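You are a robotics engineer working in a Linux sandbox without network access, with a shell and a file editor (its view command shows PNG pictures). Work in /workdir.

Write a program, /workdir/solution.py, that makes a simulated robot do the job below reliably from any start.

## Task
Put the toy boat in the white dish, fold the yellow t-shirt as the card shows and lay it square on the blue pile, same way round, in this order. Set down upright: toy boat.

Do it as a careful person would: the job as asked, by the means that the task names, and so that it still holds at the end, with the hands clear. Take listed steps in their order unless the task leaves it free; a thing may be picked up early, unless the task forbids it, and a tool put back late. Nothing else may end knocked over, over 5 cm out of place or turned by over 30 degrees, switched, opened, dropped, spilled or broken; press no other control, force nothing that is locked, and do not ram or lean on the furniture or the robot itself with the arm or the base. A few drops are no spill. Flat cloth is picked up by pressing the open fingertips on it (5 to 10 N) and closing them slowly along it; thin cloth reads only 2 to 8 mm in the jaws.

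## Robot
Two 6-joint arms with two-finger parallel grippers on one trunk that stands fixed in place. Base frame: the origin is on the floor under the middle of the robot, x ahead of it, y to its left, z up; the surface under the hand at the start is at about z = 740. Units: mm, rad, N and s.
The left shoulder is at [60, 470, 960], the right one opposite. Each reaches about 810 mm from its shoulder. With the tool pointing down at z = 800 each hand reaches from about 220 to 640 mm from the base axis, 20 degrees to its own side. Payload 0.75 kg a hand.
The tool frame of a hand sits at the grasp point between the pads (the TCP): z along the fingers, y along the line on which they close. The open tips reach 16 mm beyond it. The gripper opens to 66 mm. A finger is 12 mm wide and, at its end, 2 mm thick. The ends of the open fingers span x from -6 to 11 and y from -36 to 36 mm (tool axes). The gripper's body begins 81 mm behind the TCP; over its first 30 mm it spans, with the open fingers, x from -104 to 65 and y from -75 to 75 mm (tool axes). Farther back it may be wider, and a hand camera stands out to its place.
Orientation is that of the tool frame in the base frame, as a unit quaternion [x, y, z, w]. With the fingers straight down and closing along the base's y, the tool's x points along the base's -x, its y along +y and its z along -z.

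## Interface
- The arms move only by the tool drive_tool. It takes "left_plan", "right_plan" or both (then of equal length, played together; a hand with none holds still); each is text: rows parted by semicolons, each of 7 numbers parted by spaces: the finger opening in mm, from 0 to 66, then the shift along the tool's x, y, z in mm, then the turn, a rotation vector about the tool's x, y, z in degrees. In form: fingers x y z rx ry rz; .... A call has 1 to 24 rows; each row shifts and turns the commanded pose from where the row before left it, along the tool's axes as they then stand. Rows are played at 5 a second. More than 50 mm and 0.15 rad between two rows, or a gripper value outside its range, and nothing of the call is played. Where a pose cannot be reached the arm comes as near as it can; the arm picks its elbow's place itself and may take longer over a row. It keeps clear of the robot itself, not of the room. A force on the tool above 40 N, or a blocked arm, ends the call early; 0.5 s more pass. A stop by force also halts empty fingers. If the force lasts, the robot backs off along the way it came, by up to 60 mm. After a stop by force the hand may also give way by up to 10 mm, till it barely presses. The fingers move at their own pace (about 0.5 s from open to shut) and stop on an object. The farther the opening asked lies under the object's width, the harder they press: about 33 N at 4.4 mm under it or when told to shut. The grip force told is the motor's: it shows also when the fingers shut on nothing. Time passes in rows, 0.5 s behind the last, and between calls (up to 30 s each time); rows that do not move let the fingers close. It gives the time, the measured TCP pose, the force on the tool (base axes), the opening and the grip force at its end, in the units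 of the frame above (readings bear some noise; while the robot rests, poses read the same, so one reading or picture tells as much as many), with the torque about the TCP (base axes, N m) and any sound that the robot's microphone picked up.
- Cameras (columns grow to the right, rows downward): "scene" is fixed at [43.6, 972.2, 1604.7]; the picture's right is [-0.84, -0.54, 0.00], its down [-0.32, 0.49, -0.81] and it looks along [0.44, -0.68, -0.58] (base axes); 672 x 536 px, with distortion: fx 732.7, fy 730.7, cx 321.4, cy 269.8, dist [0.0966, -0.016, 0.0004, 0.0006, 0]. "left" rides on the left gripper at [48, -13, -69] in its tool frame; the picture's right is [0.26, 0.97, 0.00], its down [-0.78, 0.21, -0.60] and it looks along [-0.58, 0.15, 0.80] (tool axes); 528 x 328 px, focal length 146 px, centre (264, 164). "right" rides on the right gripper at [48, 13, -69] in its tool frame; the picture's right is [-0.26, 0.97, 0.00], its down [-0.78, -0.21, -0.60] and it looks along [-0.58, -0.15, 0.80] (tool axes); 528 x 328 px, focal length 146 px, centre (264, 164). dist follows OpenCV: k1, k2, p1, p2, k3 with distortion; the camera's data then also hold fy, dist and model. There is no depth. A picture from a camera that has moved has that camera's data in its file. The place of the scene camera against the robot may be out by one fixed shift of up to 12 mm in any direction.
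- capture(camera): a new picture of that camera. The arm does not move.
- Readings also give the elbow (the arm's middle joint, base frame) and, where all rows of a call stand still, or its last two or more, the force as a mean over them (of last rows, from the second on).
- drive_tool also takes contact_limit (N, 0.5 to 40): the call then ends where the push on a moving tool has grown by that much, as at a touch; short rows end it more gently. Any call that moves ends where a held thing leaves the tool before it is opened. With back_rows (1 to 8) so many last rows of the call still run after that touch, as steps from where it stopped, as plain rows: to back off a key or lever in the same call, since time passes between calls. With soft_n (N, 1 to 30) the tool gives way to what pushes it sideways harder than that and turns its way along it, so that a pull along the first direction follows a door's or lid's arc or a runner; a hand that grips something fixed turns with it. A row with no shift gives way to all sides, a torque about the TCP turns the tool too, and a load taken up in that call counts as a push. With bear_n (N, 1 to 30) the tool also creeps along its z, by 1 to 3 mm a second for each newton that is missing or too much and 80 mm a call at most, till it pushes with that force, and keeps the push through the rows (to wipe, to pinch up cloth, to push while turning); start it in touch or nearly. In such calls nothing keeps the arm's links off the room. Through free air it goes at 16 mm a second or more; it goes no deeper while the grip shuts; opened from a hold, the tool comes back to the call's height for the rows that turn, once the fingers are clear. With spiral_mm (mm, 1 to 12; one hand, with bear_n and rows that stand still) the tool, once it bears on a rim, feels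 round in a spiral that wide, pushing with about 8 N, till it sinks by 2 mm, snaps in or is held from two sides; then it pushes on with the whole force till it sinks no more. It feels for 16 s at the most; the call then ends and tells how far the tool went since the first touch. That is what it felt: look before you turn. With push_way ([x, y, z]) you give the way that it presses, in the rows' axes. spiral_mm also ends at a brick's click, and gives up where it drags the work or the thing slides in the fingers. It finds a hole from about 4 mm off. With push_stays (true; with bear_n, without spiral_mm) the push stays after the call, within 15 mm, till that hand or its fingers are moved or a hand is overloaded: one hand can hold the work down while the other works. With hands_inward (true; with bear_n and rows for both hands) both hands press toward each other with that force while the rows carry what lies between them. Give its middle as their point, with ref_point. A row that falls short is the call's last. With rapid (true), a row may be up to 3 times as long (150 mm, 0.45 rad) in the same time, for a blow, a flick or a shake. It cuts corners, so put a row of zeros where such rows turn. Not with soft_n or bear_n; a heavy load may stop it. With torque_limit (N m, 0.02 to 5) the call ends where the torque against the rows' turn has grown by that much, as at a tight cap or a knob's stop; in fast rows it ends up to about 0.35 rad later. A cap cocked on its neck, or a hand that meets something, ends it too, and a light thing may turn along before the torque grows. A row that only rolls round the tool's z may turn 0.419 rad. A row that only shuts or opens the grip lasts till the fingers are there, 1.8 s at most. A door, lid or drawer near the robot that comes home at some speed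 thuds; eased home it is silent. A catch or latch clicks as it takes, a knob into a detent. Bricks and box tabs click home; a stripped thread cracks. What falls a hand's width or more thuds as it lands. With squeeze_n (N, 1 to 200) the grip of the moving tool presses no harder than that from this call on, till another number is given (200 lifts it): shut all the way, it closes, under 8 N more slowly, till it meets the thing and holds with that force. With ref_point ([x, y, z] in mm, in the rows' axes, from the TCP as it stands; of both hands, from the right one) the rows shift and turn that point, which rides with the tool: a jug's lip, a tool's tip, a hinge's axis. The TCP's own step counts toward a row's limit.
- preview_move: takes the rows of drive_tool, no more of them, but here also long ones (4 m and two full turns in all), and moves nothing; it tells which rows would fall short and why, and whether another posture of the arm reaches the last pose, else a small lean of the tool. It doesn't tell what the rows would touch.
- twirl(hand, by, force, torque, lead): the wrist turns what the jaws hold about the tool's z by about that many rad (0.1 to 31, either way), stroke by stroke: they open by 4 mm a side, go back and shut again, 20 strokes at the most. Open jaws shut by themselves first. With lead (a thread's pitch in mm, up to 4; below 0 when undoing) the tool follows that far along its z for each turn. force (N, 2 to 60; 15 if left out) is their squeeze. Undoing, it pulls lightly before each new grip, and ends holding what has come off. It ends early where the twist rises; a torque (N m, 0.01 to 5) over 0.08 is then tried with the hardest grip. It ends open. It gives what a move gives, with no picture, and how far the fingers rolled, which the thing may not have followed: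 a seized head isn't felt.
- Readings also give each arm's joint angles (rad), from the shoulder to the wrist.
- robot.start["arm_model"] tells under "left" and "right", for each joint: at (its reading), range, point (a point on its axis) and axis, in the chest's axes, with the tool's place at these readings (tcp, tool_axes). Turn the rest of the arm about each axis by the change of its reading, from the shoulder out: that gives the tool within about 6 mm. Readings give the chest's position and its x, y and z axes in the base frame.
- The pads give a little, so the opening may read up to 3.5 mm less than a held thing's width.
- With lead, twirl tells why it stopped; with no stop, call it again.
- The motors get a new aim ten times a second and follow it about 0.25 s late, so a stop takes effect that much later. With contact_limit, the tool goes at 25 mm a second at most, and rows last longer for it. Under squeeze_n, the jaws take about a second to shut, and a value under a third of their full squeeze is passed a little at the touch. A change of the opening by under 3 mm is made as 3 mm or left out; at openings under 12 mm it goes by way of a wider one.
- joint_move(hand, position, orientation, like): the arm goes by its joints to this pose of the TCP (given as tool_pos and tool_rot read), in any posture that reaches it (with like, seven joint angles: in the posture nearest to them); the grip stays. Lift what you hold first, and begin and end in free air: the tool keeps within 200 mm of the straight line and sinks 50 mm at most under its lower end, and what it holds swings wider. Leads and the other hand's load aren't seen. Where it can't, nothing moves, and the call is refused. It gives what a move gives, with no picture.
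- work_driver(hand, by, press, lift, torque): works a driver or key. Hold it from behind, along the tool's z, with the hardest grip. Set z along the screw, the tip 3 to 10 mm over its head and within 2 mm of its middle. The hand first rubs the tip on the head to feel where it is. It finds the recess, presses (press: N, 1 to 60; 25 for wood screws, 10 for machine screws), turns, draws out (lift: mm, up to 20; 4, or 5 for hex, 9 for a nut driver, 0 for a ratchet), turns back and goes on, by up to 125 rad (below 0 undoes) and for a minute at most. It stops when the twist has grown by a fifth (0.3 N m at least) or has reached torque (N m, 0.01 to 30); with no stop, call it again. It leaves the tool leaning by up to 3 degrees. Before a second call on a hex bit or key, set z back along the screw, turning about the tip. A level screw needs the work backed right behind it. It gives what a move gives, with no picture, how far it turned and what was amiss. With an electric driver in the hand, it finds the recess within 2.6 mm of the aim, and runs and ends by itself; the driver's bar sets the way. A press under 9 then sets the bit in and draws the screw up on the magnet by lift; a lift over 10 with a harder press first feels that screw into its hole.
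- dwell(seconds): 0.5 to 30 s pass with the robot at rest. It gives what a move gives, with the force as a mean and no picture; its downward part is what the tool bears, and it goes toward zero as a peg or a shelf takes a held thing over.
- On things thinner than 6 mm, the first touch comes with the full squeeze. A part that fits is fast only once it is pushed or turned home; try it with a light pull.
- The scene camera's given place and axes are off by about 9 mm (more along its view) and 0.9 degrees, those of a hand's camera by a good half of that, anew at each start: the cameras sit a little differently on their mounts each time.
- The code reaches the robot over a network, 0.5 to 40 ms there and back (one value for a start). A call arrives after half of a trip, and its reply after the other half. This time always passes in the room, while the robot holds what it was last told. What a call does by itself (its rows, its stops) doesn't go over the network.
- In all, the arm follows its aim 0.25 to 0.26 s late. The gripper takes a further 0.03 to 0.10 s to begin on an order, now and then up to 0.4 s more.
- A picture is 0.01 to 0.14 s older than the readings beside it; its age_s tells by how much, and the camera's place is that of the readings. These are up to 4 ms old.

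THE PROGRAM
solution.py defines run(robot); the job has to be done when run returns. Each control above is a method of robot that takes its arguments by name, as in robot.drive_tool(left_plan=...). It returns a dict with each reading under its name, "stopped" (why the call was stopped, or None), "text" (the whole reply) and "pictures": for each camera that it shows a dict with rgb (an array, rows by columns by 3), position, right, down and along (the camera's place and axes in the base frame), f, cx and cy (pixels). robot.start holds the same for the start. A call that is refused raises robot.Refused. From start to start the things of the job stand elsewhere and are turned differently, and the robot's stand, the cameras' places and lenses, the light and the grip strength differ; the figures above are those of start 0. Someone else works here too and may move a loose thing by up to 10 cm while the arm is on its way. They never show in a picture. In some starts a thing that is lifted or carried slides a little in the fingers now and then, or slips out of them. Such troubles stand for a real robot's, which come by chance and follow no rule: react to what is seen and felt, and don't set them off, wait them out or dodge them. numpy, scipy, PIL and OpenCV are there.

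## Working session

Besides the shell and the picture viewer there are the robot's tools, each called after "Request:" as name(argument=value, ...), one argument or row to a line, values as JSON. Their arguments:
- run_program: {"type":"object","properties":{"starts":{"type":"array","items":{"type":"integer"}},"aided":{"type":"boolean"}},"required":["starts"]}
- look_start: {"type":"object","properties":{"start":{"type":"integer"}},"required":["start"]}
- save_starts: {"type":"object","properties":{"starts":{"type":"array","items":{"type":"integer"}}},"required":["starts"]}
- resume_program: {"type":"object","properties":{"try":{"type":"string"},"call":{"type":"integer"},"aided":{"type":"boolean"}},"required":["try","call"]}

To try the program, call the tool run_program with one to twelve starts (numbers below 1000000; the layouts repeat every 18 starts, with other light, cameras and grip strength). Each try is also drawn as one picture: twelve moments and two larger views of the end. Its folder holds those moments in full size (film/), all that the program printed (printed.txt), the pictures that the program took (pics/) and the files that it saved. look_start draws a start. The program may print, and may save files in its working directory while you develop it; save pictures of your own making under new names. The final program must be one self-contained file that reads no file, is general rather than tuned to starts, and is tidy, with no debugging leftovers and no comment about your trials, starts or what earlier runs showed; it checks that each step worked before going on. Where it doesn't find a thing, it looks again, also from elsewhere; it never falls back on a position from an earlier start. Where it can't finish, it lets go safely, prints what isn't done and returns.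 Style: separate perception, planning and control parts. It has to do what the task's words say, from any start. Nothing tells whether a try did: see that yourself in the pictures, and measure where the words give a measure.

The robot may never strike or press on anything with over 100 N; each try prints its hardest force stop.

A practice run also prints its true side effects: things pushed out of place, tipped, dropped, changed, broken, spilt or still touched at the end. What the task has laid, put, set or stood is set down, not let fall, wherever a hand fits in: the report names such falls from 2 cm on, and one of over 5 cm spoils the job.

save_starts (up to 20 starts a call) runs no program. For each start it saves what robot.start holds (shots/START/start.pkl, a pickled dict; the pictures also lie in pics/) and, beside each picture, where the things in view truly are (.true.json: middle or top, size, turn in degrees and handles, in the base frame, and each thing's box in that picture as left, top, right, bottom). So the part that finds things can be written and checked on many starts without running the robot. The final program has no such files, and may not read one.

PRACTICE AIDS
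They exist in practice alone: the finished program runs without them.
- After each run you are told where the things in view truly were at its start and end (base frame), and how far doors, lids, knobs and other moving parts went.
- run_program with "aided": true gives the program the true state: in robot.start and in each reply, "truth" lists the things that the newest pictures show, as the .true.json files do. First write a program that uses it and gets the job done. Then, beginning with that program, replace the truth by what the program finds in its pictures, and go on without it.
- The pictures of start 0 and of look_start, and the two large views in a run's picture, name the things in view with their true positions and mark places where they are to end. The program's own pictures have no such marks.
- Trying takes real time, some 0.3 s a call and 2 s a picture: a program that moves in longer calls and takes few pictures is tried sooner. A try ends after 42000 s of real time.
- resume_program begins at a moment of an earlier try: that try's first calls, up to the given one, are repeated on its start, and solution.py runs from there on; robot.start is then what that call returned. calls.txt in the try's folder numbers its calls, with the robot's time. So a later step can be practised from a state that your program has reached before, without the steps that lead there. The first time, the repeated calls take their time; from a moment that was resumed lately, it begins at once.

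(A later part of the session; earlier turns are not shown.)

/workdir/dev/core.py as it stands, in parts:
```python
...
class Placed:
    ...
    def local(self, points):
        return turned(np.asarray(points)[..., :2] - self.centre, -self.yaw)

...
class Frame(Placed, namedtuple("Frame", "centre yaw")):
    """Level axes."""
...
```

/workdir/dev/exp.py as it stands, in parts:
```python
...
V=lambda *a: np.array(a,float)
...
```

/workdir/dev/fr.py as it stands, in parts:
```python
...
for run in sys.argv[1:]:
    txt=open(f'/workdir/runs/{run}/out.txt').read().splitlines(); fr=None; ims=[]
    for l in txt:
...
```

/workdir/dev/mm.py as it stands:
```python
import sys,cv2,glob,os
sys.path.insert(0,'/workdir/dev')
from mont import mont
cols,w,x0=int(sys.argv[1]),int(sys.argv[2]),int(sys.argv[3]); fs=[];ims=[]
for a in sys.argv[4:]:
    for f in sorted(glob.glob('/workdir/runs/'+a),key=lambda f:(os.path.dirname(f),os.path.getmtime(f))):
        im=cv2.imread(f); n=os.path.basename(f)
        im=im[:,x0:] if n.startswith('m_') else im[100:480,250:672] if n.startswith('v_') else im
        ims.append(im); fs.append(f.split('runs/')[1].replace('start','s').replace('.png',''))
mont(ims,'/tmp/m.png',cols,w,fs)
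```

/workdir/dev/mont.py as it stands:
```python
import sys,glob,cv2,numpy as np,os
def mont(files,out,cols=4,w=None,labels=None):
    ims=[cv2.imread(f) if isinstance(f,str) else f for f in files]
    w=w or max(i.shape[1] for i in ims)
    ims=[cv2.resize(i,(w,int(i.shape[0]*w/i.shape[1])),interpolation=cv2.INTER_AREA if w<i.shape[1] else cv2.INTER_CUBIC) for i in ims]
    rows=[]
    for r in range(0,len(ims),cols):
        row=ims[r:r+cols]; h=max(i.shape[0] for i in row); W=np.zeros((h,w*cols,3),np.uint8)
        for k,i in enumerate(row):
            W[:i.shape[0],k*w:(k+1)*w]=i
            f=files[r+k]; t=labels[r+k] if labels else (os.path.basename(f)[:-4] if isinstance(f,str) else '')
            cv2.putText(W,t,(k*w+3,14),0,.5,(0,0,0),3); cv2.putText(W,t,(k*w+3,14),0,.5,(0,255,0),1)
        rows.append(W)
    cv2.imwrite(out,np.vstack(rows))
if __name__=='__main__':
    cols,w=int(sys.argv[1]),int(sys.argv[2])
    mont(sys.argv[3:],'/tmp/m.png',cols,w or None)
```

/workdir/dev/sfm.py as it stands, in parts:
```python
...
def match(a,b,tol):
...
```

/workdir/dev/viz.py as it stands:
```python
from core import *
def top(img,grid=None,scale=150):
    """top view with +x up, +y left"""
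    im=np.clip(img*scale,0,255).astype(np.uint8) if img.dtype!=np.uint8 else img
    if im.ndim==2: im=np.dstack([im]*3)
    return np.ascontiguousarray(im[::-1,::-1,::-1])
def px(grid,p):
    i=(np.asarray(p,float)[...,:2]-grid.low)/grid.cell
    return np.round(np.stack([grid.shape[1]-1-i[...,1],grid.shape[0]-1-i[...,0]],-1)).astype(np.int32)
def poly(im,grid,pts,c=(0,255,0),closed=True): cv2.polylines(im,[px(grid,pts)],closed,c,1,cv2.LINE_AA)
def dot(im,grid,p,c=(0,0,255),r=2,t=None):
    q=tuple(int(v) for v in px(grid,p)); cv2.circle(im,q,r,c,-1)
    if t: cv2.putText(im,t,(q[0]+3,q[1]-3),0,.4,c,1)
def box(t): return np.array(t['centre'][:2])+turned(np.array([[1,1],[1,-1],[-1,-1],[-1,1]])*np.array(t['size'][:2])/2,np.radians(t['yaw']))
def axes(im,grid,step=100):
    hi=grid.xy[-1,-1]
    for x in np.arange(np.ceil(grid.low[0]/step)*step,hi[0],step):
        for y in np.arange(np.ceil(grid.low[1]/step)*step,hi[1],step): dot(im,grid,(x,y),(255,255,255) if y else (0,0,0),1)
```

```bash
cd /workdir; cat > dev/t18.py <<'E'
from exp import *
import re,ast
for run in sys.argv[1:]:
    L=open(f'/workdir/runs/{run}/out.txt').read().splitlines(); pile=pk=None
    for l in L:
        nums=lambda s:[float(x) for x in re.findall(r'-?\d+\.?\d*(?:e-?\d+)?',s.replace('float64',''))]
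        if l.startswith('package'): pk=nums(l)
        if l.startswith('pile Box'): n=nums(l); pile=Frame(V(n[0],n[1]),n[2])
        m=re.match(r'\[.*?\] (over|\d\dpile) (.*)',l)
        if m and pile:
            n=np.array(nums(m[2])); P=n[:15].reshape(5,3); f=lambda p:'(%4.0f %4.0f %4.0f)'%(*pile.local(p),p[2]-782)
            print(run[4:],m[1][-4:],'len %.0f'%pk[3],'hemL,R',f(P[0]),f(P[1]),'slvR,L',f(P[2]),f(P[3]),'neck',f(P[4]),*(['tips',f(n[15:18]),f(n[18:21])] if m[1]=='over' else ['top',n[15]-782]))
E
cd dev; python3 t18.py 026_start7 028_start{0,2,4,5,6,8,9,10}; cd ..; python3 dev/mm.py 4 470 0 '028_start[02456789]/v_*over.png' '028_start10/v_*over.png' '028_start[05]/v_*hemdown.png'  '028_start[59]/v_*hem.png'
```

```text
start7 over len 214 hemL,R (  58  114   51) (  45 -100   80) slvR,L (  79  -65  139) (  93   31   65) neck ( 106  -16   28) tips (  98   76  236) (  98  -88  228)
start7 pile len 214 hemL,R (  48   89  -16) (   6  -99  -29) slvR,L (  -6  -59    8) (  60   32    9) neck (  92  -23    1) top 48.0
start7 pile len 214 hemL,R (  54  172  -16) (   8  -15  -28) slvR,L (  -5   26    8) (  64  115    9) neck (  96   60    2) top 48.0
start0 over len 213 hemL,R (  98   45   79) (  74  -45   84) slvR,L (  69  -22   94) (  60   -9  114) neck ( 121    4   28) tips (  93   70  219) (  78  -65  220)
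start0 pile len 213 hemL,R (  59   55    6) (  21  -67   13) slvR,L (  30  -18    6) (  12  -16   14) neck ( 105   22    2) top 46.0
start2 over len 222 hemL,R (  61   71   68) (  83  -59  130) slvR,L (  81  -92   47) (  70  -31   61) neck (  89   32    1) tips (  94   86  219) (  87  -87  225)
start2 pile len 222 hemL,R (  46   68    3) ( -17  -70    7) slvR,L (  88  -91    1) (  73  -22   10) neck (  87   34    1) top 44.0
start4 over len 226 hemL,R (  87   29   91) (  84  -24  153) slvR,L (  59  -47  126) (  79   -0  112) neck ( 109    3   31) tips (  92   74  229) (  95  -79  233)
start4 pile len 226 hemL,R (  12   32    5) ( -29  -24   19) slvR,L (  16  -47    1) (  41   -0    1) neck (  98   24    3) top 43.0
start4 pile len 226 hemL,R (  10   30    2) ( -28  -25   18) slvR,L (  14  -49    1) (  38   -4    3) neck ( 107   -2    1) top 44.0
start4 pile len 226 hemL,R (  11   32    1) ( -27  -26   19) slvR,L (  14  -50    1) (  39   -7    6) neck ( 129  -10    4) top 42.0
start4 pile len 226 hemL,R (  13   32    1) ( -26  -27   19) slvR,L (  15  -50    1) (  45  -10    9) neck ( 134   -6  -29) top 43.0
start5 over len 223 hemL,R (  88   62   86) (  65   -5  107) slvR,L (  85  -42  148) (  76  -55   96) neck ( 128  -20   37) tips (  96   69  230) (  83  -69  228)
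start5 pile len 223 hemL,R (  29   67   14) (   5  -11    2) slvR,L (   1  -41   23) (  31  -38    0) neck (  87  -20    1) top 49.0
start6 over len 216 hemL,R (  57   60   79) (  67  -21  134) slvR,L (  58  -82   43) (  71   -7   55) neck (  91   53    6) tips (  93   79  220) (  85  -78  214)
start6 pile len 216 hemL,R (  26   53    4) ( -26  -24   19) slvR,L (  61  -74    0) (  66   -4    5) neck (  83   55    2) top 55.0
start8 over len 218 hemL,R (  74   41   72) (  81  -63  128) slvR,L (  91  -75   31) (  61  -21   77) neck ( 107   49   13) tips (  91   72  227) (  84  -76  223)
start8 pile len 218 hemL,R (  50   32    7) (   3  -52   13) slvR,L (  87  -86    1) (  58  -26    9) neck ( 122   61  -28) top 47.0
start9 over len 212 hemL,R (  87   22   65) (  74  -40  101) slvR,L (  87  -52  137) (  77  -65  114) neck ( 112  -17   21) tips (  86   70  217) (  88  -74  215)
start9 pile len 212 hemL,R (  44    4    6) (  -2  -55    6) slvR,L (   1  -63   12) (  13  -80    1) neck (  77  -28    1) top 60.0
start10 over len 221 hemL,R (  82   52   75) (  73  -13  110) slvR,L (  85   -5   90) (  87  -54   89) neck ( 122   39   22) tips (  92   71  229) (  90  -64  220)
start10 pile len 221 hemL,R (  48   58    5) (  13  -17    9) slvR,L (  59   -1    1) (  46  -48    1) neck ( 126   43  -13) top 45.0
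```

View /tmp/m.png

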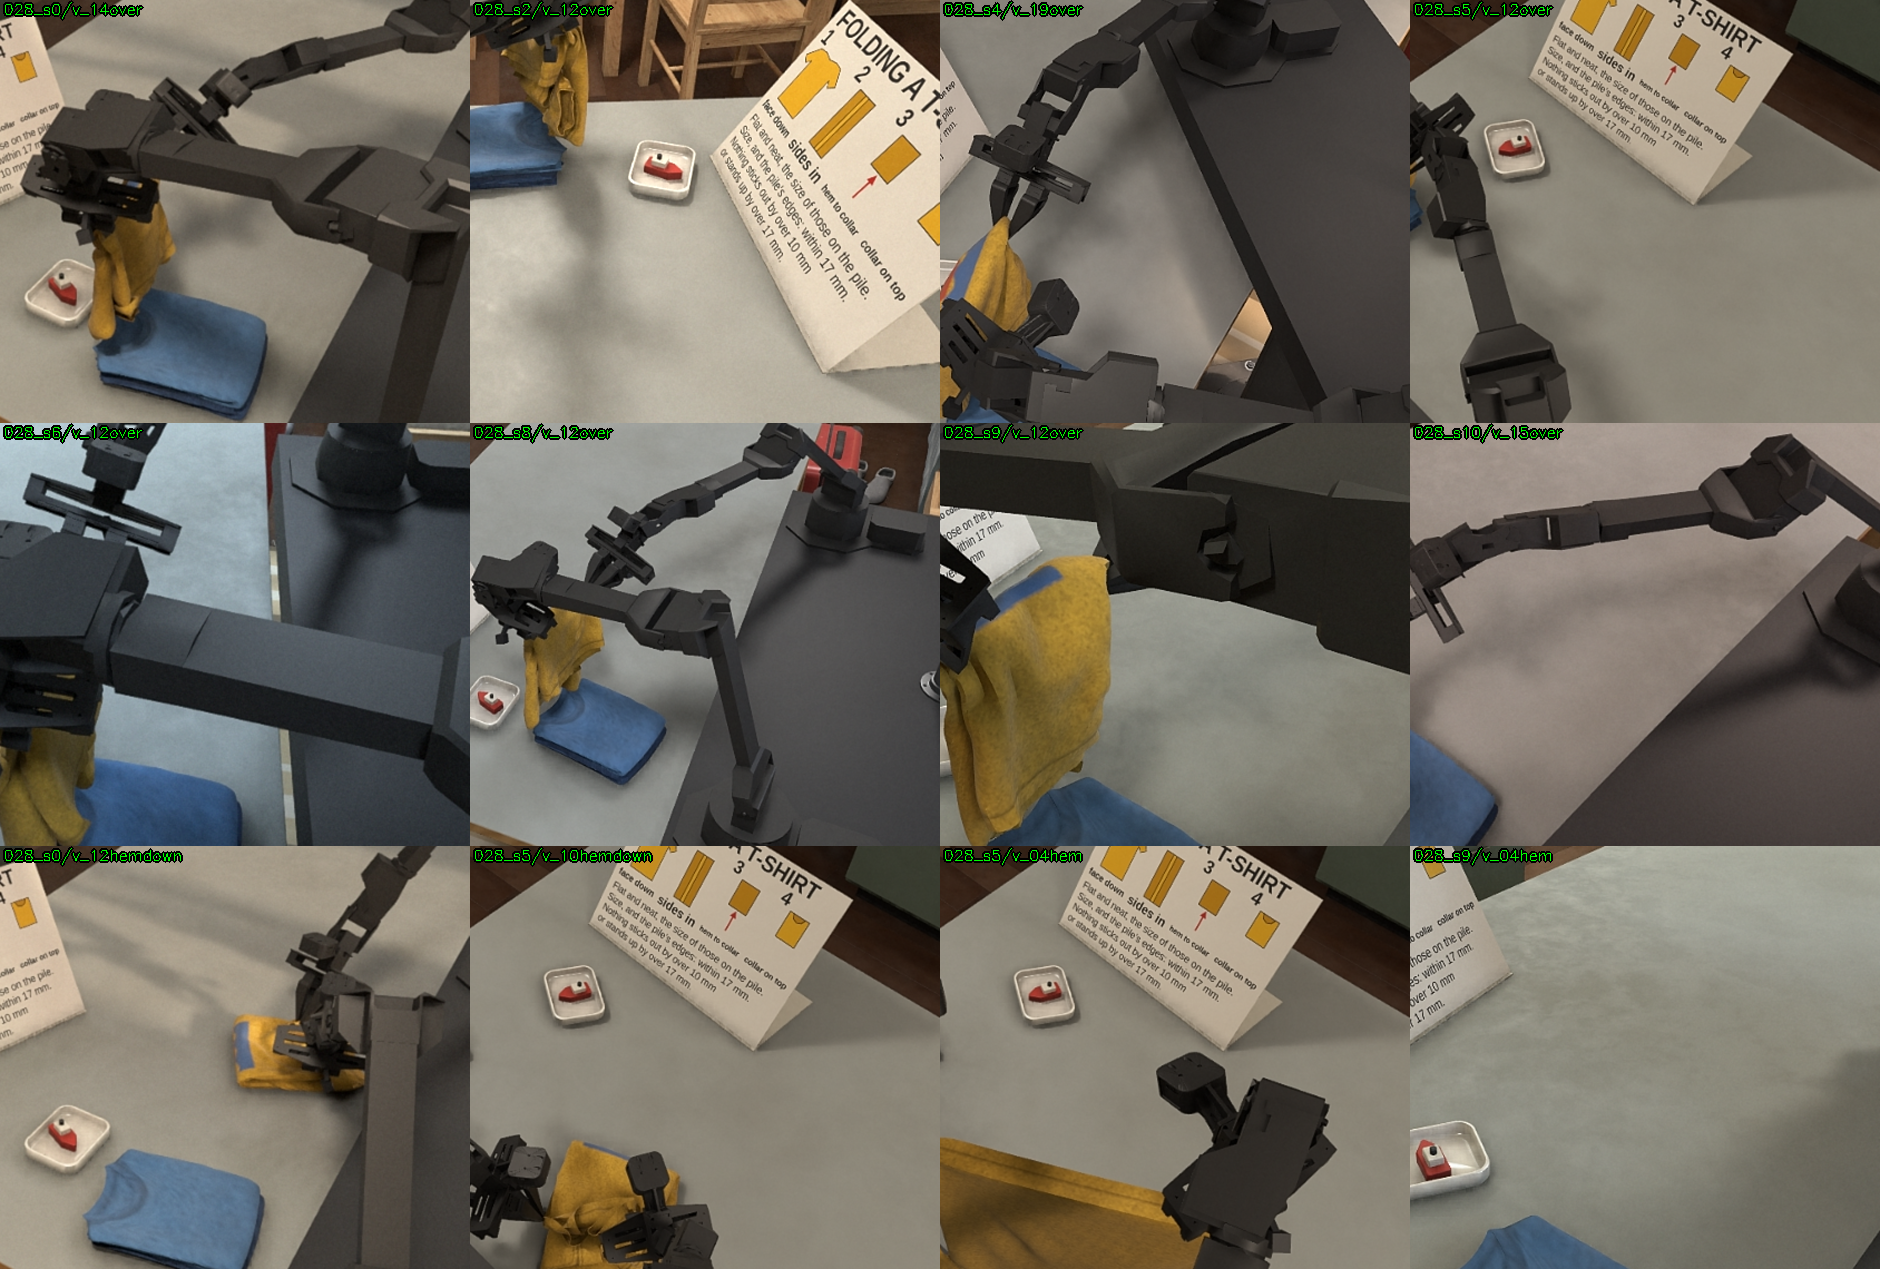

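```bash
cd /workdir/dev; wc -l src/*.py; cat src/p00_head.py src/p55_clothplan.py
```

```text
    34 src/p00_head.py
   216 src/p10_kin.py
   155 src/p20_control.py
   118 src/p30_calib.py
   119 src/p40_see.py
   195 src/p45_find.py
   184 src/p47_shirt.py
   180 src/p50_plan.py
   224 src/p55_clothplan.py
   195 src/p60_job.py
   137 src/p70_cloth.py
   129 src/p75_spread.py
   114 src/p80_fold.py
   195 src/p85_stack.py
  2195 total
"""Put the toy boat in the dish, then fold the yellow t-shirt and lay it on the blue pile.

Parts: geometry and kinematics, control, perception, planning, and the job's steps.
Lengths are in mm, angles in rad, positions in the robot's base frame.
"""
import itertools
from collections import namedtuple

import cv2
import numpy as np
from scipy import ndimage
from scipy.optimize import least_squares
from scipy.spatial import cKDTree
from scipy.spatial.transform import Rotation

class DBG: pass  #DBG
HANDS = ("left", "right")
TABLE_Z = 740.0
PILE_TOP = TABLE_Z + 42
UP = np.array([0.0, 0.0, 1.0])


class Trouble(Exception):
    """A step of the job could not be done."""


class Mishap(Trouble):
    """Something did not go as a step expected; things have to be looked at afresh."""


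class OutOfReach(Mishap):
    """A planned move leads where an arm cannot go."""


# ======================================================================================
# Planning: where the shirt is laid
# ======================================================================================

PINCH_REACH = 720.0
EDGE_INSET, NUDGE_INSET = 12.0, 20.0
SEAM_ALLOWANCE = 6.0
SHIRT_FOOTPRINT = traced([(0, 52), (45, 135), (110, 222), (190, 195), (180, 158), (430, 156), (430, -156),
                          (180, -158), (190, -195), (110, -222), (45, -135), (0, -52)], 30)


def spare_reach(hand, tips):
    """How much farther from its shoulder the hand could bring its fingertips; less so close to the trunk."""
    tips = np.asarray(tips)
    most = np.interp(tips[..., 2] - TABLE_Z, [0, 50, 160, 260, 360, 460, 520], [722, 752, 778, 778, 768, 740, 718])
    cramped = np.maximum(280 - tips[..., 0], 0) * (tips[..., 2] < TRUNK_TOP)
    return most - 0.5 * cramped - norm(tips[..., :2] - SHOULDER[hand][:2])


def shift_into_reach(tips):
    """The same small shift added to all of {hand: point}, so that the hands get there."""
    shift = np.zeros(3)
    for _ in range(20):
        for hand, tip in tips.items():
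            shift[:2] += direction(azimuth(hand, tip + shift)) * min(spare_reach(hand, tip + shift), 0)
            shift[0] += max(215 - (tip + shift)[0], 0) * (tip[2] < TRUNK_TOP + 20)
    return {hand: tip + shift for hand, tip in tips.items()}


def free_table(room):
    """For each cell of the ROOM grid, how far cloth lying there is from harm."""
    return np.minimum.reduce([room.pile.distance(ROOM.xy), room.dish.distance(ROOM.xy) - 12,
                              room.card.distance(ROOM.xy) - 10, ROOM.depth(ROOM.fill(room.table)) + 30,
                              ROOM.xy[..., 0] - TRUNK_FACE])


def margins(room, origins, yaw, footprint, reaches):
    """For each origin, the room to spare round a footprint and in the (hand, point, distance) reaches."""
    spare = [ROOM.sample(free_table(room), origins[:, None] + turned(footprint, yaw), -100.0).min(axis=1)]
    spare += [most - norm(origins + turned(point, yaw) - SHOULDER[hand][:2]) for hand, point, most in reaches]
    return -10 * np.logaddexp.reduce(-np.array(spare) / 10)


def best_frame(room, grid, yaws, footprint, reaches):
    """Of the frames with an origin on the grid and one of the yaws (degrees), the one with most to spare."""
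    origins, yaws = grid.xy.reshape(-1, 2), np.radians(yaws)
    spare = np.array([margins(room, origins, yaw, footprint, reaches) for yaw in yaws])
    best_yaw, best_origin = np.unravel_index(spare.argmax(), spare.shape)
    print('best_frame', origins[best_origin], np.degrees(yaws[best_yaw]), spare.max())  #DBG
    return Frame(origins[best_origin], yaws[best_yaw])


def plan_open_lay(room):
    """Where a shirt that hangs from two tips first touches the table; it is laid from there along -u."""
    footprint = traced([(-350, 250), (-290, 250), (-240, 175), (-90, 175), (-90, -175), (-240, -175),
                        (-290, -250), (-350, -250)], 30)
    return best_frame(room, Grid((480, -340), (660, 0), 10), np.arange(-15, 31, 5), footprint,
                      [("left", (0, 200), 735), ("right", (0, -200), 735),
                       ("left", (-110, 150), 690), ("right", (-110, -150), 690)])


def plan_hem_swap(room):
    """Where the hem is put down so that either hand reaches either corner; u points away from the body."""
    footprint = traced([(20, 170), (20, -170), (-250, -170), (-250, 170), (20, 170)], 30)
    return best_frame(room, Grid((340, -140), (460, 60), 10), np.arange(70, 101, 5), footprint,
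                      [(hand, (0, v), PINCH_REACH) for hand in HANDS for v in (-150, 150)] + [("left", (-180, 150), 750)])


def plan_sleeve_grasps(cloth, room, tried):
    """The two tips of the cloth that are likeliest its sleeves: sharp, far apart and away from the hem.

    A heap's longest lobe is rather the collar. Pairs of points in `tried` come last.
    """
    tips, hem = cloth.tips(), cloth.stitched_edge()
    worth = np.array([400 * sharpness for _, _, sharpness in tips])
    points = np.array([tip for tip, _, _ in tips]).reshape(-1, 2)
    if len(tips) > 2 and CLOTH.area(cloth.mask) < 45000:
        worth[np.argmax(norm(points - cloth.points.mean(axis=0)) + worth)] -= 120
    elif len(hem) >= 30:
        worth -= 200 * (norm(points[:, None] - hem).min(axis=1) < 70)

    def score(pair):
        ends = points[list(pair)]
        repeats = sum(norm(ends[:, None] - earlier).min(axis=0).max() < 55 for earlier in tried)
        return worth[list(pair)].sum() + norm(ends[0] - ends[1]) - 300 * repeats + 0.1 * (ends[0, 1] - ends[1, 1])

    for pair in sorted(itertools.permutations(range(len(tips)), 2), key=score, reverse=True):
        grasps = {hand: off_the_things(room, Grasp(points[k] + direction(tips[k][1]) * 16, tips[k][1]))
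                  for hand, k in zip(HANDS, pair)}
        if None not in grasps.values() and takeable(room, grasps):
            return grasps
    return None


def takeable(room, grasps):
    """Whether both hands can pinch at their grasps at once, without crossing."""
    apart = grasps["left"].point - grasps["right"].point
    return (all(norm(grasp.point - SHOULDER[hand][:2]) < PINCH_REACH for hand, grasp in grasps.items())
            and apart[1] > -80 and norm(apart) > 140 and pinch_poses(room, grasps, TABLE_Z) is not None)


def fold_line(u):
    """How far from the shirt's middle its sides are folded in. The hem's half is narrower, to stay hidden."""
    return np.interp(u, [150, 420], [91, 78])


def folded_in(point):
    """Where a pinched point of the shirt's side has to be taken, with what the pinch and the bend use up."""
    u, v = point
    return np.array([u - 2, np.sign(v) * (fold_line(u) - 24 - 0.67 * (abs(v) - fold_line(u)))])


def plan_strip(room, frame, sleeve):
    """Where to draw the shirt by its left side, so that both hands reach what the later folds need."""
    footprint = traced([(15, 55), (45, 85), (430, 90), (440, 0), (430, -100), (45, -85), (15, -55)], 30)
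    reaches = [("left", (420, 70), 672), ("left", (80, 70), 735), ("right", (420, -70), 700), ("right", (210, -72), 700)]
    shifts = Grid((-40, 0), (40, 120), 5).xy.reshape(-1, 2)
    best, best_score = frame, -np.inf
    for turn in np.radians(np.arange(-6, 9, 2)):
        pulls = shifts[(np.abs(shifts[:, 0]) <= 10 + shifts[:, 1]) & (shifts[:, 1] + turn * LENGTH >= 0)]
        origins = frame.world(pulls)
        score = (np.minimum(margins(room, origins, frame.yaw + turn, footprint, reaches), 0)
                 - np.maximum(235 - origins[:, 0], 0) / 3 - 0.15 * norm(pulls) - 40 * abs(turn))
        score[(origins + turned(sleeve, frame.yaw + turn))[:, 0] < min(212, frame.world(sleeve)[0] - 0.1)] = -np.inf
        if score.max() > best_score:
            best, best_score = Frame(origins[score.argmax()], frame.yaw + turn), score.max()
    return best


def hem_path(frame, tip, yaw):
    """Points that take a pinched corner of the hem over toward the collar.

    Jaws that close across the strip leave a loop of slack, so such a hand stops earlier.
    """
    start, v = frame.local(tip)
    end = 94 + 54 * np.cos(yaw - frame.yaw) ** 2
    share, heights = np.array([0.04, 0.2, 0.45, 0.68, 0.88, 1.0]), np.array([30, 80, 112, 112, 76, 44])
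    return np.column_stack([frame.world([(start + (end - start) * t, v) for t in share]), TABLE_Z + heights])


def plan_fold_grasps(cloth, package):
    """Where the hands take the package by its fold: near enough to the sides to catch the flaps as well."""
    local, grasps = package.local(cloth.points), {}
    for hand in HANDS:
        side = -MIRROR[hand]
        v = side * (np.percentile(side * local[np.abs(local[:, 0] - package.size[0] / 2 + 45) < 15, 1], 99) - 22)
        u = local[np.abs(local[:, 1] - v) < 8, 0].max() - 19
        grasps[hand] = Grasp(package.world((u, v)), package.yaw + np.pi, package.yaw - side * np.pi / 2)
    return grasps


def laying_path(length):
    """(u, height, step) for hands that lay a hanging package down, centred on u = 0 and collar toward +u."""
    hanging, first, last = length - 21, length / 2 - 18, 40 - length / 2
    return np.array([(first, hanging + 30, 34), (first - 4, hanging - 8, 12), ((first + last) / 2, hanging / 2 + 8, 22),
                     (last + 16, 42, 22), (last, 14, 14)])


def plan_pile_shift(pile, length, span):
    """How far the pile has to come to its right before both hands can lay the package on it."""
    path = laying_path(length)
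    for aside in np.arange(0.0, 240.0, 4.0):
        if all(spare_reach(hand, np.column_stack([pile.world(path[:, :2] * (1, 0) - (0, MIRROR[hand] * span / 2 + aside)),
                                                  PILE_TOP + path[:, 1]])).min() >= 0 for hand in HANDS):
            return aside
    raise Trouble("the pile is out of reach")


def pushing_poses(pile, by):
    """First and last pose of two spread fingertips that push the pile sideways, `by` to its left."""
    way = np.sign(by)
    axes = tool_axes(pile.yaw - np.pi / 2, -0.35 * way)
    touch = -way * (pile.size[1] / 2 + 11)
    return [tip_pose(at_height(pile.world((-4, v)), TABLE_Z + 11), axes) for v in (touch - 26 * way, touch + by)]


def dragged(package, point, pull):
    """Where a flat thing ends up that is drawn along by one point (given in its own axes)."""
    gyration = (package.size ** 2).sum() / 12
    for _ in range(10):
        lever = left_of(turned(point, package.yaw))
        turn = lever @ pull / 10 / (gyration + lever @ lever)
        package = Box(package.centre + pull / 10 - lever * turn, package.yaw + turn, package.size)
    return package


def flaws(package, cloth, pile):
    """In which ways a shirt on the pile is not folded neatly."""
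    emblem = package.local(cloth.emblem)
    checks = {"it is not the size of the others": np.abs(package.size - pile.size - SEAM_ALLOWANCE).max() < 21,
              "something sticks out": package.distance(cloth.points).max() < 14,
              "its front is not on top, in the middle": len(emblem) > 20 and emblem[:, 0].mean() < 0
              and abs(emblem[:, 1].mean()) < 20}
    print('  size', package.size - pile.size - SEAM_ALLOWANCE, 'out', package.distance(cloth.points).max(), 'emblem', len(emblem), emblem.mean(axis=0) if len(emblem) else None, 'crease', cloth.creasing(package.world(Grid((-10, -60), (60, 60), 4).xy.reshape(-1, 2))))  #DBG
    return [flaw for flaw, passed in checks.items() if not passed]


def misplacement(package, pile):
    """How far the package's corners are at most from where they would be if it lay square on the pile."""
    return np.abs(pile.local(package.corners()) - pile.local(pile._replace(size=package.size).corners())).max()


def plan_nudge(package, pile):
    """(grasp, pull) near the package's rim that draws it best onto the pile, or None."""
    inner = Box(np.zeros(2), 0.0, package.size - 2 * NUDGE_INSET).corners()
    best, best_miss = None, misplacement(package, pile) - 3
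    for start, end in zip(inner, np.roll(inner, 1, axis=0)):
        along = package.yaw + heading(end - start)
        for point in np.linspace(start, end, 12)[2:-2]:
            grasp, pull = Grasp(package.world(point), along), pile.world(point) - package.world(point)
            miss = misplacement(dragged(package, point, pull), pile)
            trails = unit(pull) @ unit(grasp.point - package.centre) > (0.6 if norm(pull) > 30 else -0.1)
            if miss < best_miss and trails and pile.distance(grasp.point) < -8:
                best, best_miss = (grasp, pull), miss
    return best


def plan_flat_lay(room):
    """The shirt's frame for folding: both hands must reach the hem, and the collar's end as well."""
    return best_frame(room, Grid((200, -400), (380, -100), 6), np.arange(10, 56, 3), SHIRT_FOOTPRINT,
                      [("left", (10, 146), 712), ("left", (415, 78), PINCH_REACH), ("left", (60, 70), PINCH_REACH),
                       ("right", (420, -146), PINCH_REACH), ("right", (415, -78), PINCH_REACH)])
```

```bash
cd /workdir/dev; cat src/p70_cloth.py src/p80_fold.py
```

```text
# ======================================================================================
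# The job: handling cloth
# ======================================================================================

MIDDLE = np.array([400.0, -120.0])


class ClothHands:
    """Pinches, carries and lets go of cloth with one hand or both.

    `tips` and `axes` hold where the last planned leg leaves each hand that grips the cloth.
    """

    def __init__(self, bench):
        self.bench, self.arms = bench, bench.arms
        self.tips, self.axes = {}, {}

    def _press_and_shut(self, poses, opening):
        """Presses the open fingertips on the cloth and shuts them; leaning ones slide ahead as they press."""
        arms = self.arms
        poses = {hand: moved(pose, at_height(pose.R[:, 2], 0) * -15) for hand, pose in poses.items()}
        self.bench.travel({h: moved(pose, UP * 45) for h, pose in poses.items()}, dict.fromkeys(poses, opening))
        arms.move(Leg({h: moved(pose, UP * 16) for h, pose in poses.items()}, step=15))
        if any(arms.tip(hand)[2] > tip_of(pose)[2] + 32 for hand, pose in poses.items()):
            raise Mishap("something is in the fingers' way")
        arms.settle(list(poses), tries=1)
        arms.move(Leg({h: moved(pose, -UP * 2) for h, pose in poses.items()}, step=9))
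        arms.move(Leg(grips=dict.fromkeys(poses, opening), rows=4), bear_n=7.0)
        t0 = arms.time  #DBG
        steps = np.linspace(opening, SHUT, int(np.ceil(opening / 9)) + 1)[1:]
        arms.move(*(Leg({h: moved(pose, UP * (1.1 * k - 1)) for h, pose in poses.items()}, dict.fromkeys(poses, grip))
                    for k, grip in enumerate([*steps, SHUT])))
        print('  shut %.1f' % (arms.time - t0), *[(h, arms.opening[h], arms.robot.last[h + '_grasp_force'], tip_of(poses[h]), arms.tip(h) - tip_of(poses[h]), round(np.degrees(yaw_of(poses[h].R))), round(np.degrees(np.arccos(-poses[h].R[2, 2])))) for h in poses])  #DBG
        for hand in poses:
            arms.book_creep(hand)
            self.tips[hand], self.axes[hand] = tip_of(arms.goal[hand]), arms.goal[hand].R
        self.bench.busy = set(self.tips)

    def pinch(self, grasps, opening=32.0, z=TABLE_Z):
        """Pinches up cloth with each hand at its grasp; one that stays empty tries farther inside."""
        for inset in (0.0, 10.0, 22.0):
            todo = {hand: inside(grasp, inset) for hand, grasp in grasps.items() if hand not in self.tips}
            poses = pinch_poses(self.bench.room, todo, z, {hand: self.arms.goal[hand] for hand in self.tips})
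            if poses is None and len(todo) == 2:
                return self._pinch_in_turn(grasps, opening)
            if poses is None:
                raise Mishap("the cloth is out of reach")
            self._press_and_shut(poses, opening)
            empty = [hand for hand in poses if self.arms.opening[hand] < 1.0]
            if not empty:
                return
            self.release(empty)
        raise Mishap("the fingers don't catch the cloth")

    def _pinch_in_turn(self, grasps, opening):
        """For grasps close together: the right hand takes hold first, then leans out of the left one's way."""
        self.pinch({"right": grasps["right"]}, opening)
        toward = heading(grasps["left"].point - grasps["right"].point)
        self.axes["right"] = leaned(self.arms.goal["right"], 0.55, toward).R
        self.carry(self.shift(UP * 20, 15))
        self.pinch({"left": grasps["left"]}, opening)

    def leg(self, tips, step=30.0):
        """Takes the fingertips straight to {hand: point}."""
        self.tips.update(tips)
        return [Leg({hand: tip_pose(tip, self.axes[hand]) for hand, tip in tips.items()}, step=step)]

    def shift(self, by, step=30.0):
        return self.leg({hand: tip + by for hand, tip in self.tips.items()}, step)

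    def span(self):
        return norm(self.tips["left"] - self.tips["right"])

    def lift_apart(self, height, span):
        """Raises both hands and draws them at least `span` apart."""
        out = unit(self.tips["left"] - self.tips["right"]) * max(span - self.span(), 0) / 2
        return self.leg({hand: tip + UP * height - MIRROR[hand] * out for hand, tip in self.tips.items()})

    def arc(self, ends, heights, end_z):
        """Takes the fingertips to {hand: place} on half an ellipse each, as a page is turned."""
        starts, legs = dict(self.tips), []
        self.axes = {hand: tool_axes(yaw_of(self.axes[hand])) for hand in ends}
        for angle in np.linspace(0, np.pi, 7)[1:]:
            share, floor = (1 - np.cos(angle)) / 2, np.interp(angle, [0, np.pi / 2], [TABLE_Z + 5, end_z])
            legs += self.leg({h: at_height(starts[h][:2] * (1 - share) + ends[h] * share, floor + heights[h] * np.sin(angle))
                              for h in ends}, 22)
        return legs

    def pair(self, frame, u, span, z, step, upright=False):
        """Takes both hands to either side of a frame's axis, turning them about their middle."""
        middle, apart = (self.tips["left"] + self.tips["right"]) / 2, self.tips["left"] - self.tips["right"]
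        turn = wrap(frame.yaw + np.pi / 2 - heading(apart))
        pieces, legs = int(abs(turn) / 0.35) + 1, []
        for t in np.arange(1, pieces + 1) / pieces:
            half = at_height(direction(heading(apart) + turn * t), 0) * (norm(apart) * (1 - t) + span * t) / 2
            centre = middle * (1 - t) + at_height(frame.world((u, 0)), z) * t
            tips = shift_into_reach({"left": centre + half, "right": centre - half})
            for hand in HANDS:
                self.axes[hand] = rot_z(turn / pieces) @ self.axes[hand]
                if upright:
                    natural = azimuth(hand, tips[hand])
                    self.axes[hand] = tool_axes(natural + np.clip(wrap(yaw_of(self.axes[hand]) - natural), -0.9, 0.9))
            legs += self.leg(tips, step)
        return legs

    def carry(self, *ways):
        """Plays lists of legs and checks that the cloth is still held."""
        if not self.arms.move(*itertools.chain(*ways)) or any(self.arms.opening[hand] < 0.6 for hand in self.tips):
            raise Mishap("the cloth slipped or the move was cut short")

    def release(self, hands=None, opening=28.0, away={}):
        """Opens the fingers and lifts them off, first a little way aside if `away` says so."""
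        arms, hands = self.arms, hands or list(self.tips)
        if not hands:
            return
        aside = {hand: moved(arms.goal[hand], at_height(away.get(hand, (0, 0)), 0)) for hand in hands}
        arms.move(Leg(grips=dict.fromkeys(hands, opening)), Leg(),
                  *(Leg({hand: moved(aside[hand], UP * rise) for hand in hands}, step=step) for rise, step in ((6, 15), (70, 32))))
        for hand in hands:
            del self.tips[hand]
        self.bench.busy = set(self.tips)

    def put_down(self):
        """Lets go of whatever is held; cloth that hangs is first lowered onto the middle of the table."""
        arms = self.arms
        holding = [hand for hand in self.tips if arms.opening[hand] > 0.6 and arms.tip(hand)[2] > TABLE_Z + 130]
        if holding:
            hand = holding[0]
            if other(hand) in self.tips:
                self.release([other(hand)])
            self.bench.travel({other(hand): parked(other(hand))})
            self.axes[hand] = tool_axes(azimuth(hand, MIDDLE))
            arms.move(*self.leg({hand: at_height(MIDDLE + (0, -60), max(arms.tip(hand)[2], TABLE_Z + 300))}),
                      *self.leg({hand: at_height(MIDDLE + (0, 60), TABLE_Z + 50)}))
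        self.release()


# ======================================================================================
# The job: folding the shirt
# ======================================================================================

LEFT_OUTLINE = np.vstack([COLLAR, SHOULDER_SEAM, SIDE_SEAM, HEM[HEM[:, 1] > -60]])
STRIP_SIDE = np.array([(u, fold_line(u)) for u in range(60, 401, 20)])
STRIP_OUTLINE = np.vstack([COLLAR, HEM[np.abs(HEM[:, 1]) < 60], STRIP_SIDE, mirrored(STRIP_SIDE)])


class Folder:
    """Folds the face-down shirt: both sides in, then the hem to the collar. Side 1 is left, -1 right."""

    def __init__(self, bench, hands, frame):
        self.bench, self.hands, self.frame = bench, hands, frame
        self.cloth = None

    def view(self, u):
        return self.bench.look({"right": at_height(self.frame.world((u, 0)), TABLE_Z)}, 400, self.frame.yaw)

    def look(self, outline):
        """Sees the cloth afresh, and finds the shirt's frame by the part of its outline that should show."""
        self.cloth = Cloth(self.view(90) + self.view(340), self.bench.room, TABLE_Z + 10)
        self.frame = self.cloth.fit(outline, self.frame)
        print('frame', self.frame.centre, round(np.degrees(self.frame.yaw), 1), round(self.cloth.agreement(outline, self.frame), 2), ' '.join('%d:%d/%d' % (u, self.cloth.edge(self.frame, u, 1), self.cloth.edge(self.frame, u, -1)) for u in range(40, 440, 40)))  #DBG
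        DBG.show('fold', self.cloth, [], [self.frame.world(outline), self.frame.world(STRIP_OUTLINE)])  #DBG
        if self.cloth.agreement(outline, self.frame, 18.0) < 0.6:
            raise Mishap("the shirt has lost its shape")

    def corner(self, side):
        return self.frame.local(self.cloth.farthest(turned((1, side), self.frame.yaw), band=26))

    def sleeve(self, side):
        """The outermost place on a sleeve that the fingers can get at."""
        cloth, room = self.cloth, self.bench.room
        rim = cloth.points[(np.abs(cloth.depth(cloth.points) - 12) < 2) & (cloth.points[:, 0] > 215)
                           & (room.pile.distance(cloth.points) > 36)]
        local = self.frame.local(rim)
        return local[np.argmax(side * local[:, 1] - 0.012 * (local[:, 0] - 130) ** 2)]

    def bulge(self, side, first, last):
        """How far the cloth sticks out most over a fold line between two u, and where to take it there."""
        over, u = max((self.cloth.edge(self.frame, u, side) - fold_line(u), u) for u in range(first, last + 1, 15))
        return over, np.array([u, side * (fold_line(u) + over - EDGE_INSET)])

    def turn_in(self, points, onto=None, pull=0.0):
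        """Folds one side over, holding it at {hand: point}; the shirt is first drawn `onto` a new frame."""
        hands, frame = self.hands, self.frame
        side = np.sign(next(iter(points.values()))[1])
        hands.pinch({hand: Grasp(frame.world(point), frame.yaw - side * np.pi / 2) for hand, point in points.items()})
        if onto is not None:
            self.frame = frame = onto
            hands.carry(hands.leg({hand: at_height(frame.world(point), TABLE_Z + 15) for hand, point in points.items()}, 16))
        ends = {hand: frame.world(folded_in(point) - (pull, 0)) for hand, point in points.items()}
        heights = {hand: max(0.72 * (abs(v) - fold_line(u)), 45) for hand, (u, v) in points.items()}
        hands.carry(hands.arc(ends, heights, TABLE_Z + 13))
        hands.release(opening=24, away=dict.fromkeys(points, turned((0, -10 * side), frame.yaw)))

    def sides(self):
        """The right side, which only the right hand reaches, in two goes; the left with both hands."""
        self.look(FLAT_OUTLINE)
        if DBG.variant:  #DBG
            self.turn_in({"right": self.corner(-1)}); self.look(LEFT_OUTLINE); self.turn_in({"right": self.sleeve(-1)})  #DBG
        else:  #DBG
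            self.turn_in({"right": self.sleeve(-1)}, pull=22.0)  #DBG
        self.look(LEFT_OUTLINE)
        over, point = self.bulge(-1, 370, 400)
        if over > 10:
            self.turn_in({"right": point})
            self.look(LEFT_OUTLINE)
        sleeve = self.sleeve(1)
        self.turn_in({"right": sleeve, "left": self.corner(1)}, plan_strip(self.bench.room, self.frame, sleeve))

    def trim(self):
        """Rolls in what still sticks out over a fold line."""
        self.look(STRIP_OUTLINE)
        for _ in range(3):
            over, point = max((self.bulge(side, 70, 400) for side in (1, -1)), key=lambda bulge: bulge[0])
            if over < 17:
                return
            print('trim', over, point)  #DBG
            self.turn_in({nearest_hand(self.frame.world(point)): point})
            self.look(STRIP_OUTLINE)

    def hem(self):
        """Rolls the hem's half over the collar's, low and taut so that it lies down smooth."""
        hands, frame = self.hands, self.frame
        corners = {"left": self.corner(1), "right": self.corner(-1)}
        print('hem', corners)  #DBG
        hands.pinch({hand: Grasp(frame.world(corners[hand]), frame.yaw + np.pi, frame.yaw + MIRROR[hand] * 1.2)
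                     for hand in HANDS}, 36)
        paths = {hand: hem_path(frame, hands.tips[hand], yaw_of(hands.axes[hand])) for hand in HANDS}
        hands.carry(*(hands.leg(shift_into_reach({hand: paths[hand][k] for hand in HANDS}), step)
                      for k, step in enumerate((15, 25, 25, 25, 20, 12))))
        DBG.scene('hemdown')  #DBG
        hands.release(opening=24, away=dict.fromkeys(HANDS, turned((-8, 0), frame.yaw)))

    def package(self):
        """The folded shirt's box, which points from the collar to the fold, and the grasps to lift it by."""
        cloth = Cloth(self.view(135), self.bench.room, TABLE_Z + 16)
        box = folded_box(cloth.mask, self.frame.yaw)
        grasps = plan_fold_grasps(cloth, box)
        print('package', box, round(np.degrees(box.yaw - self.frame.yaw), 1), [self.frame.local(g.point) for g in grasps.values()])  #DBG
        DBG.show('package', cloth, [g.point for g in grasps.values()], [traced(np.vstack([box.corners(), box.corners()[:1]]))])  #DBG
        if np.abs(box.size - self.bench.room.pile.size - 12).max() > 45:
            raise Mishap("the shirt has not folded to the right size")
        return box, grasps

    def run(self):
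        self.sides()
        self.trim()
        self.hem()
        return self.package()
```

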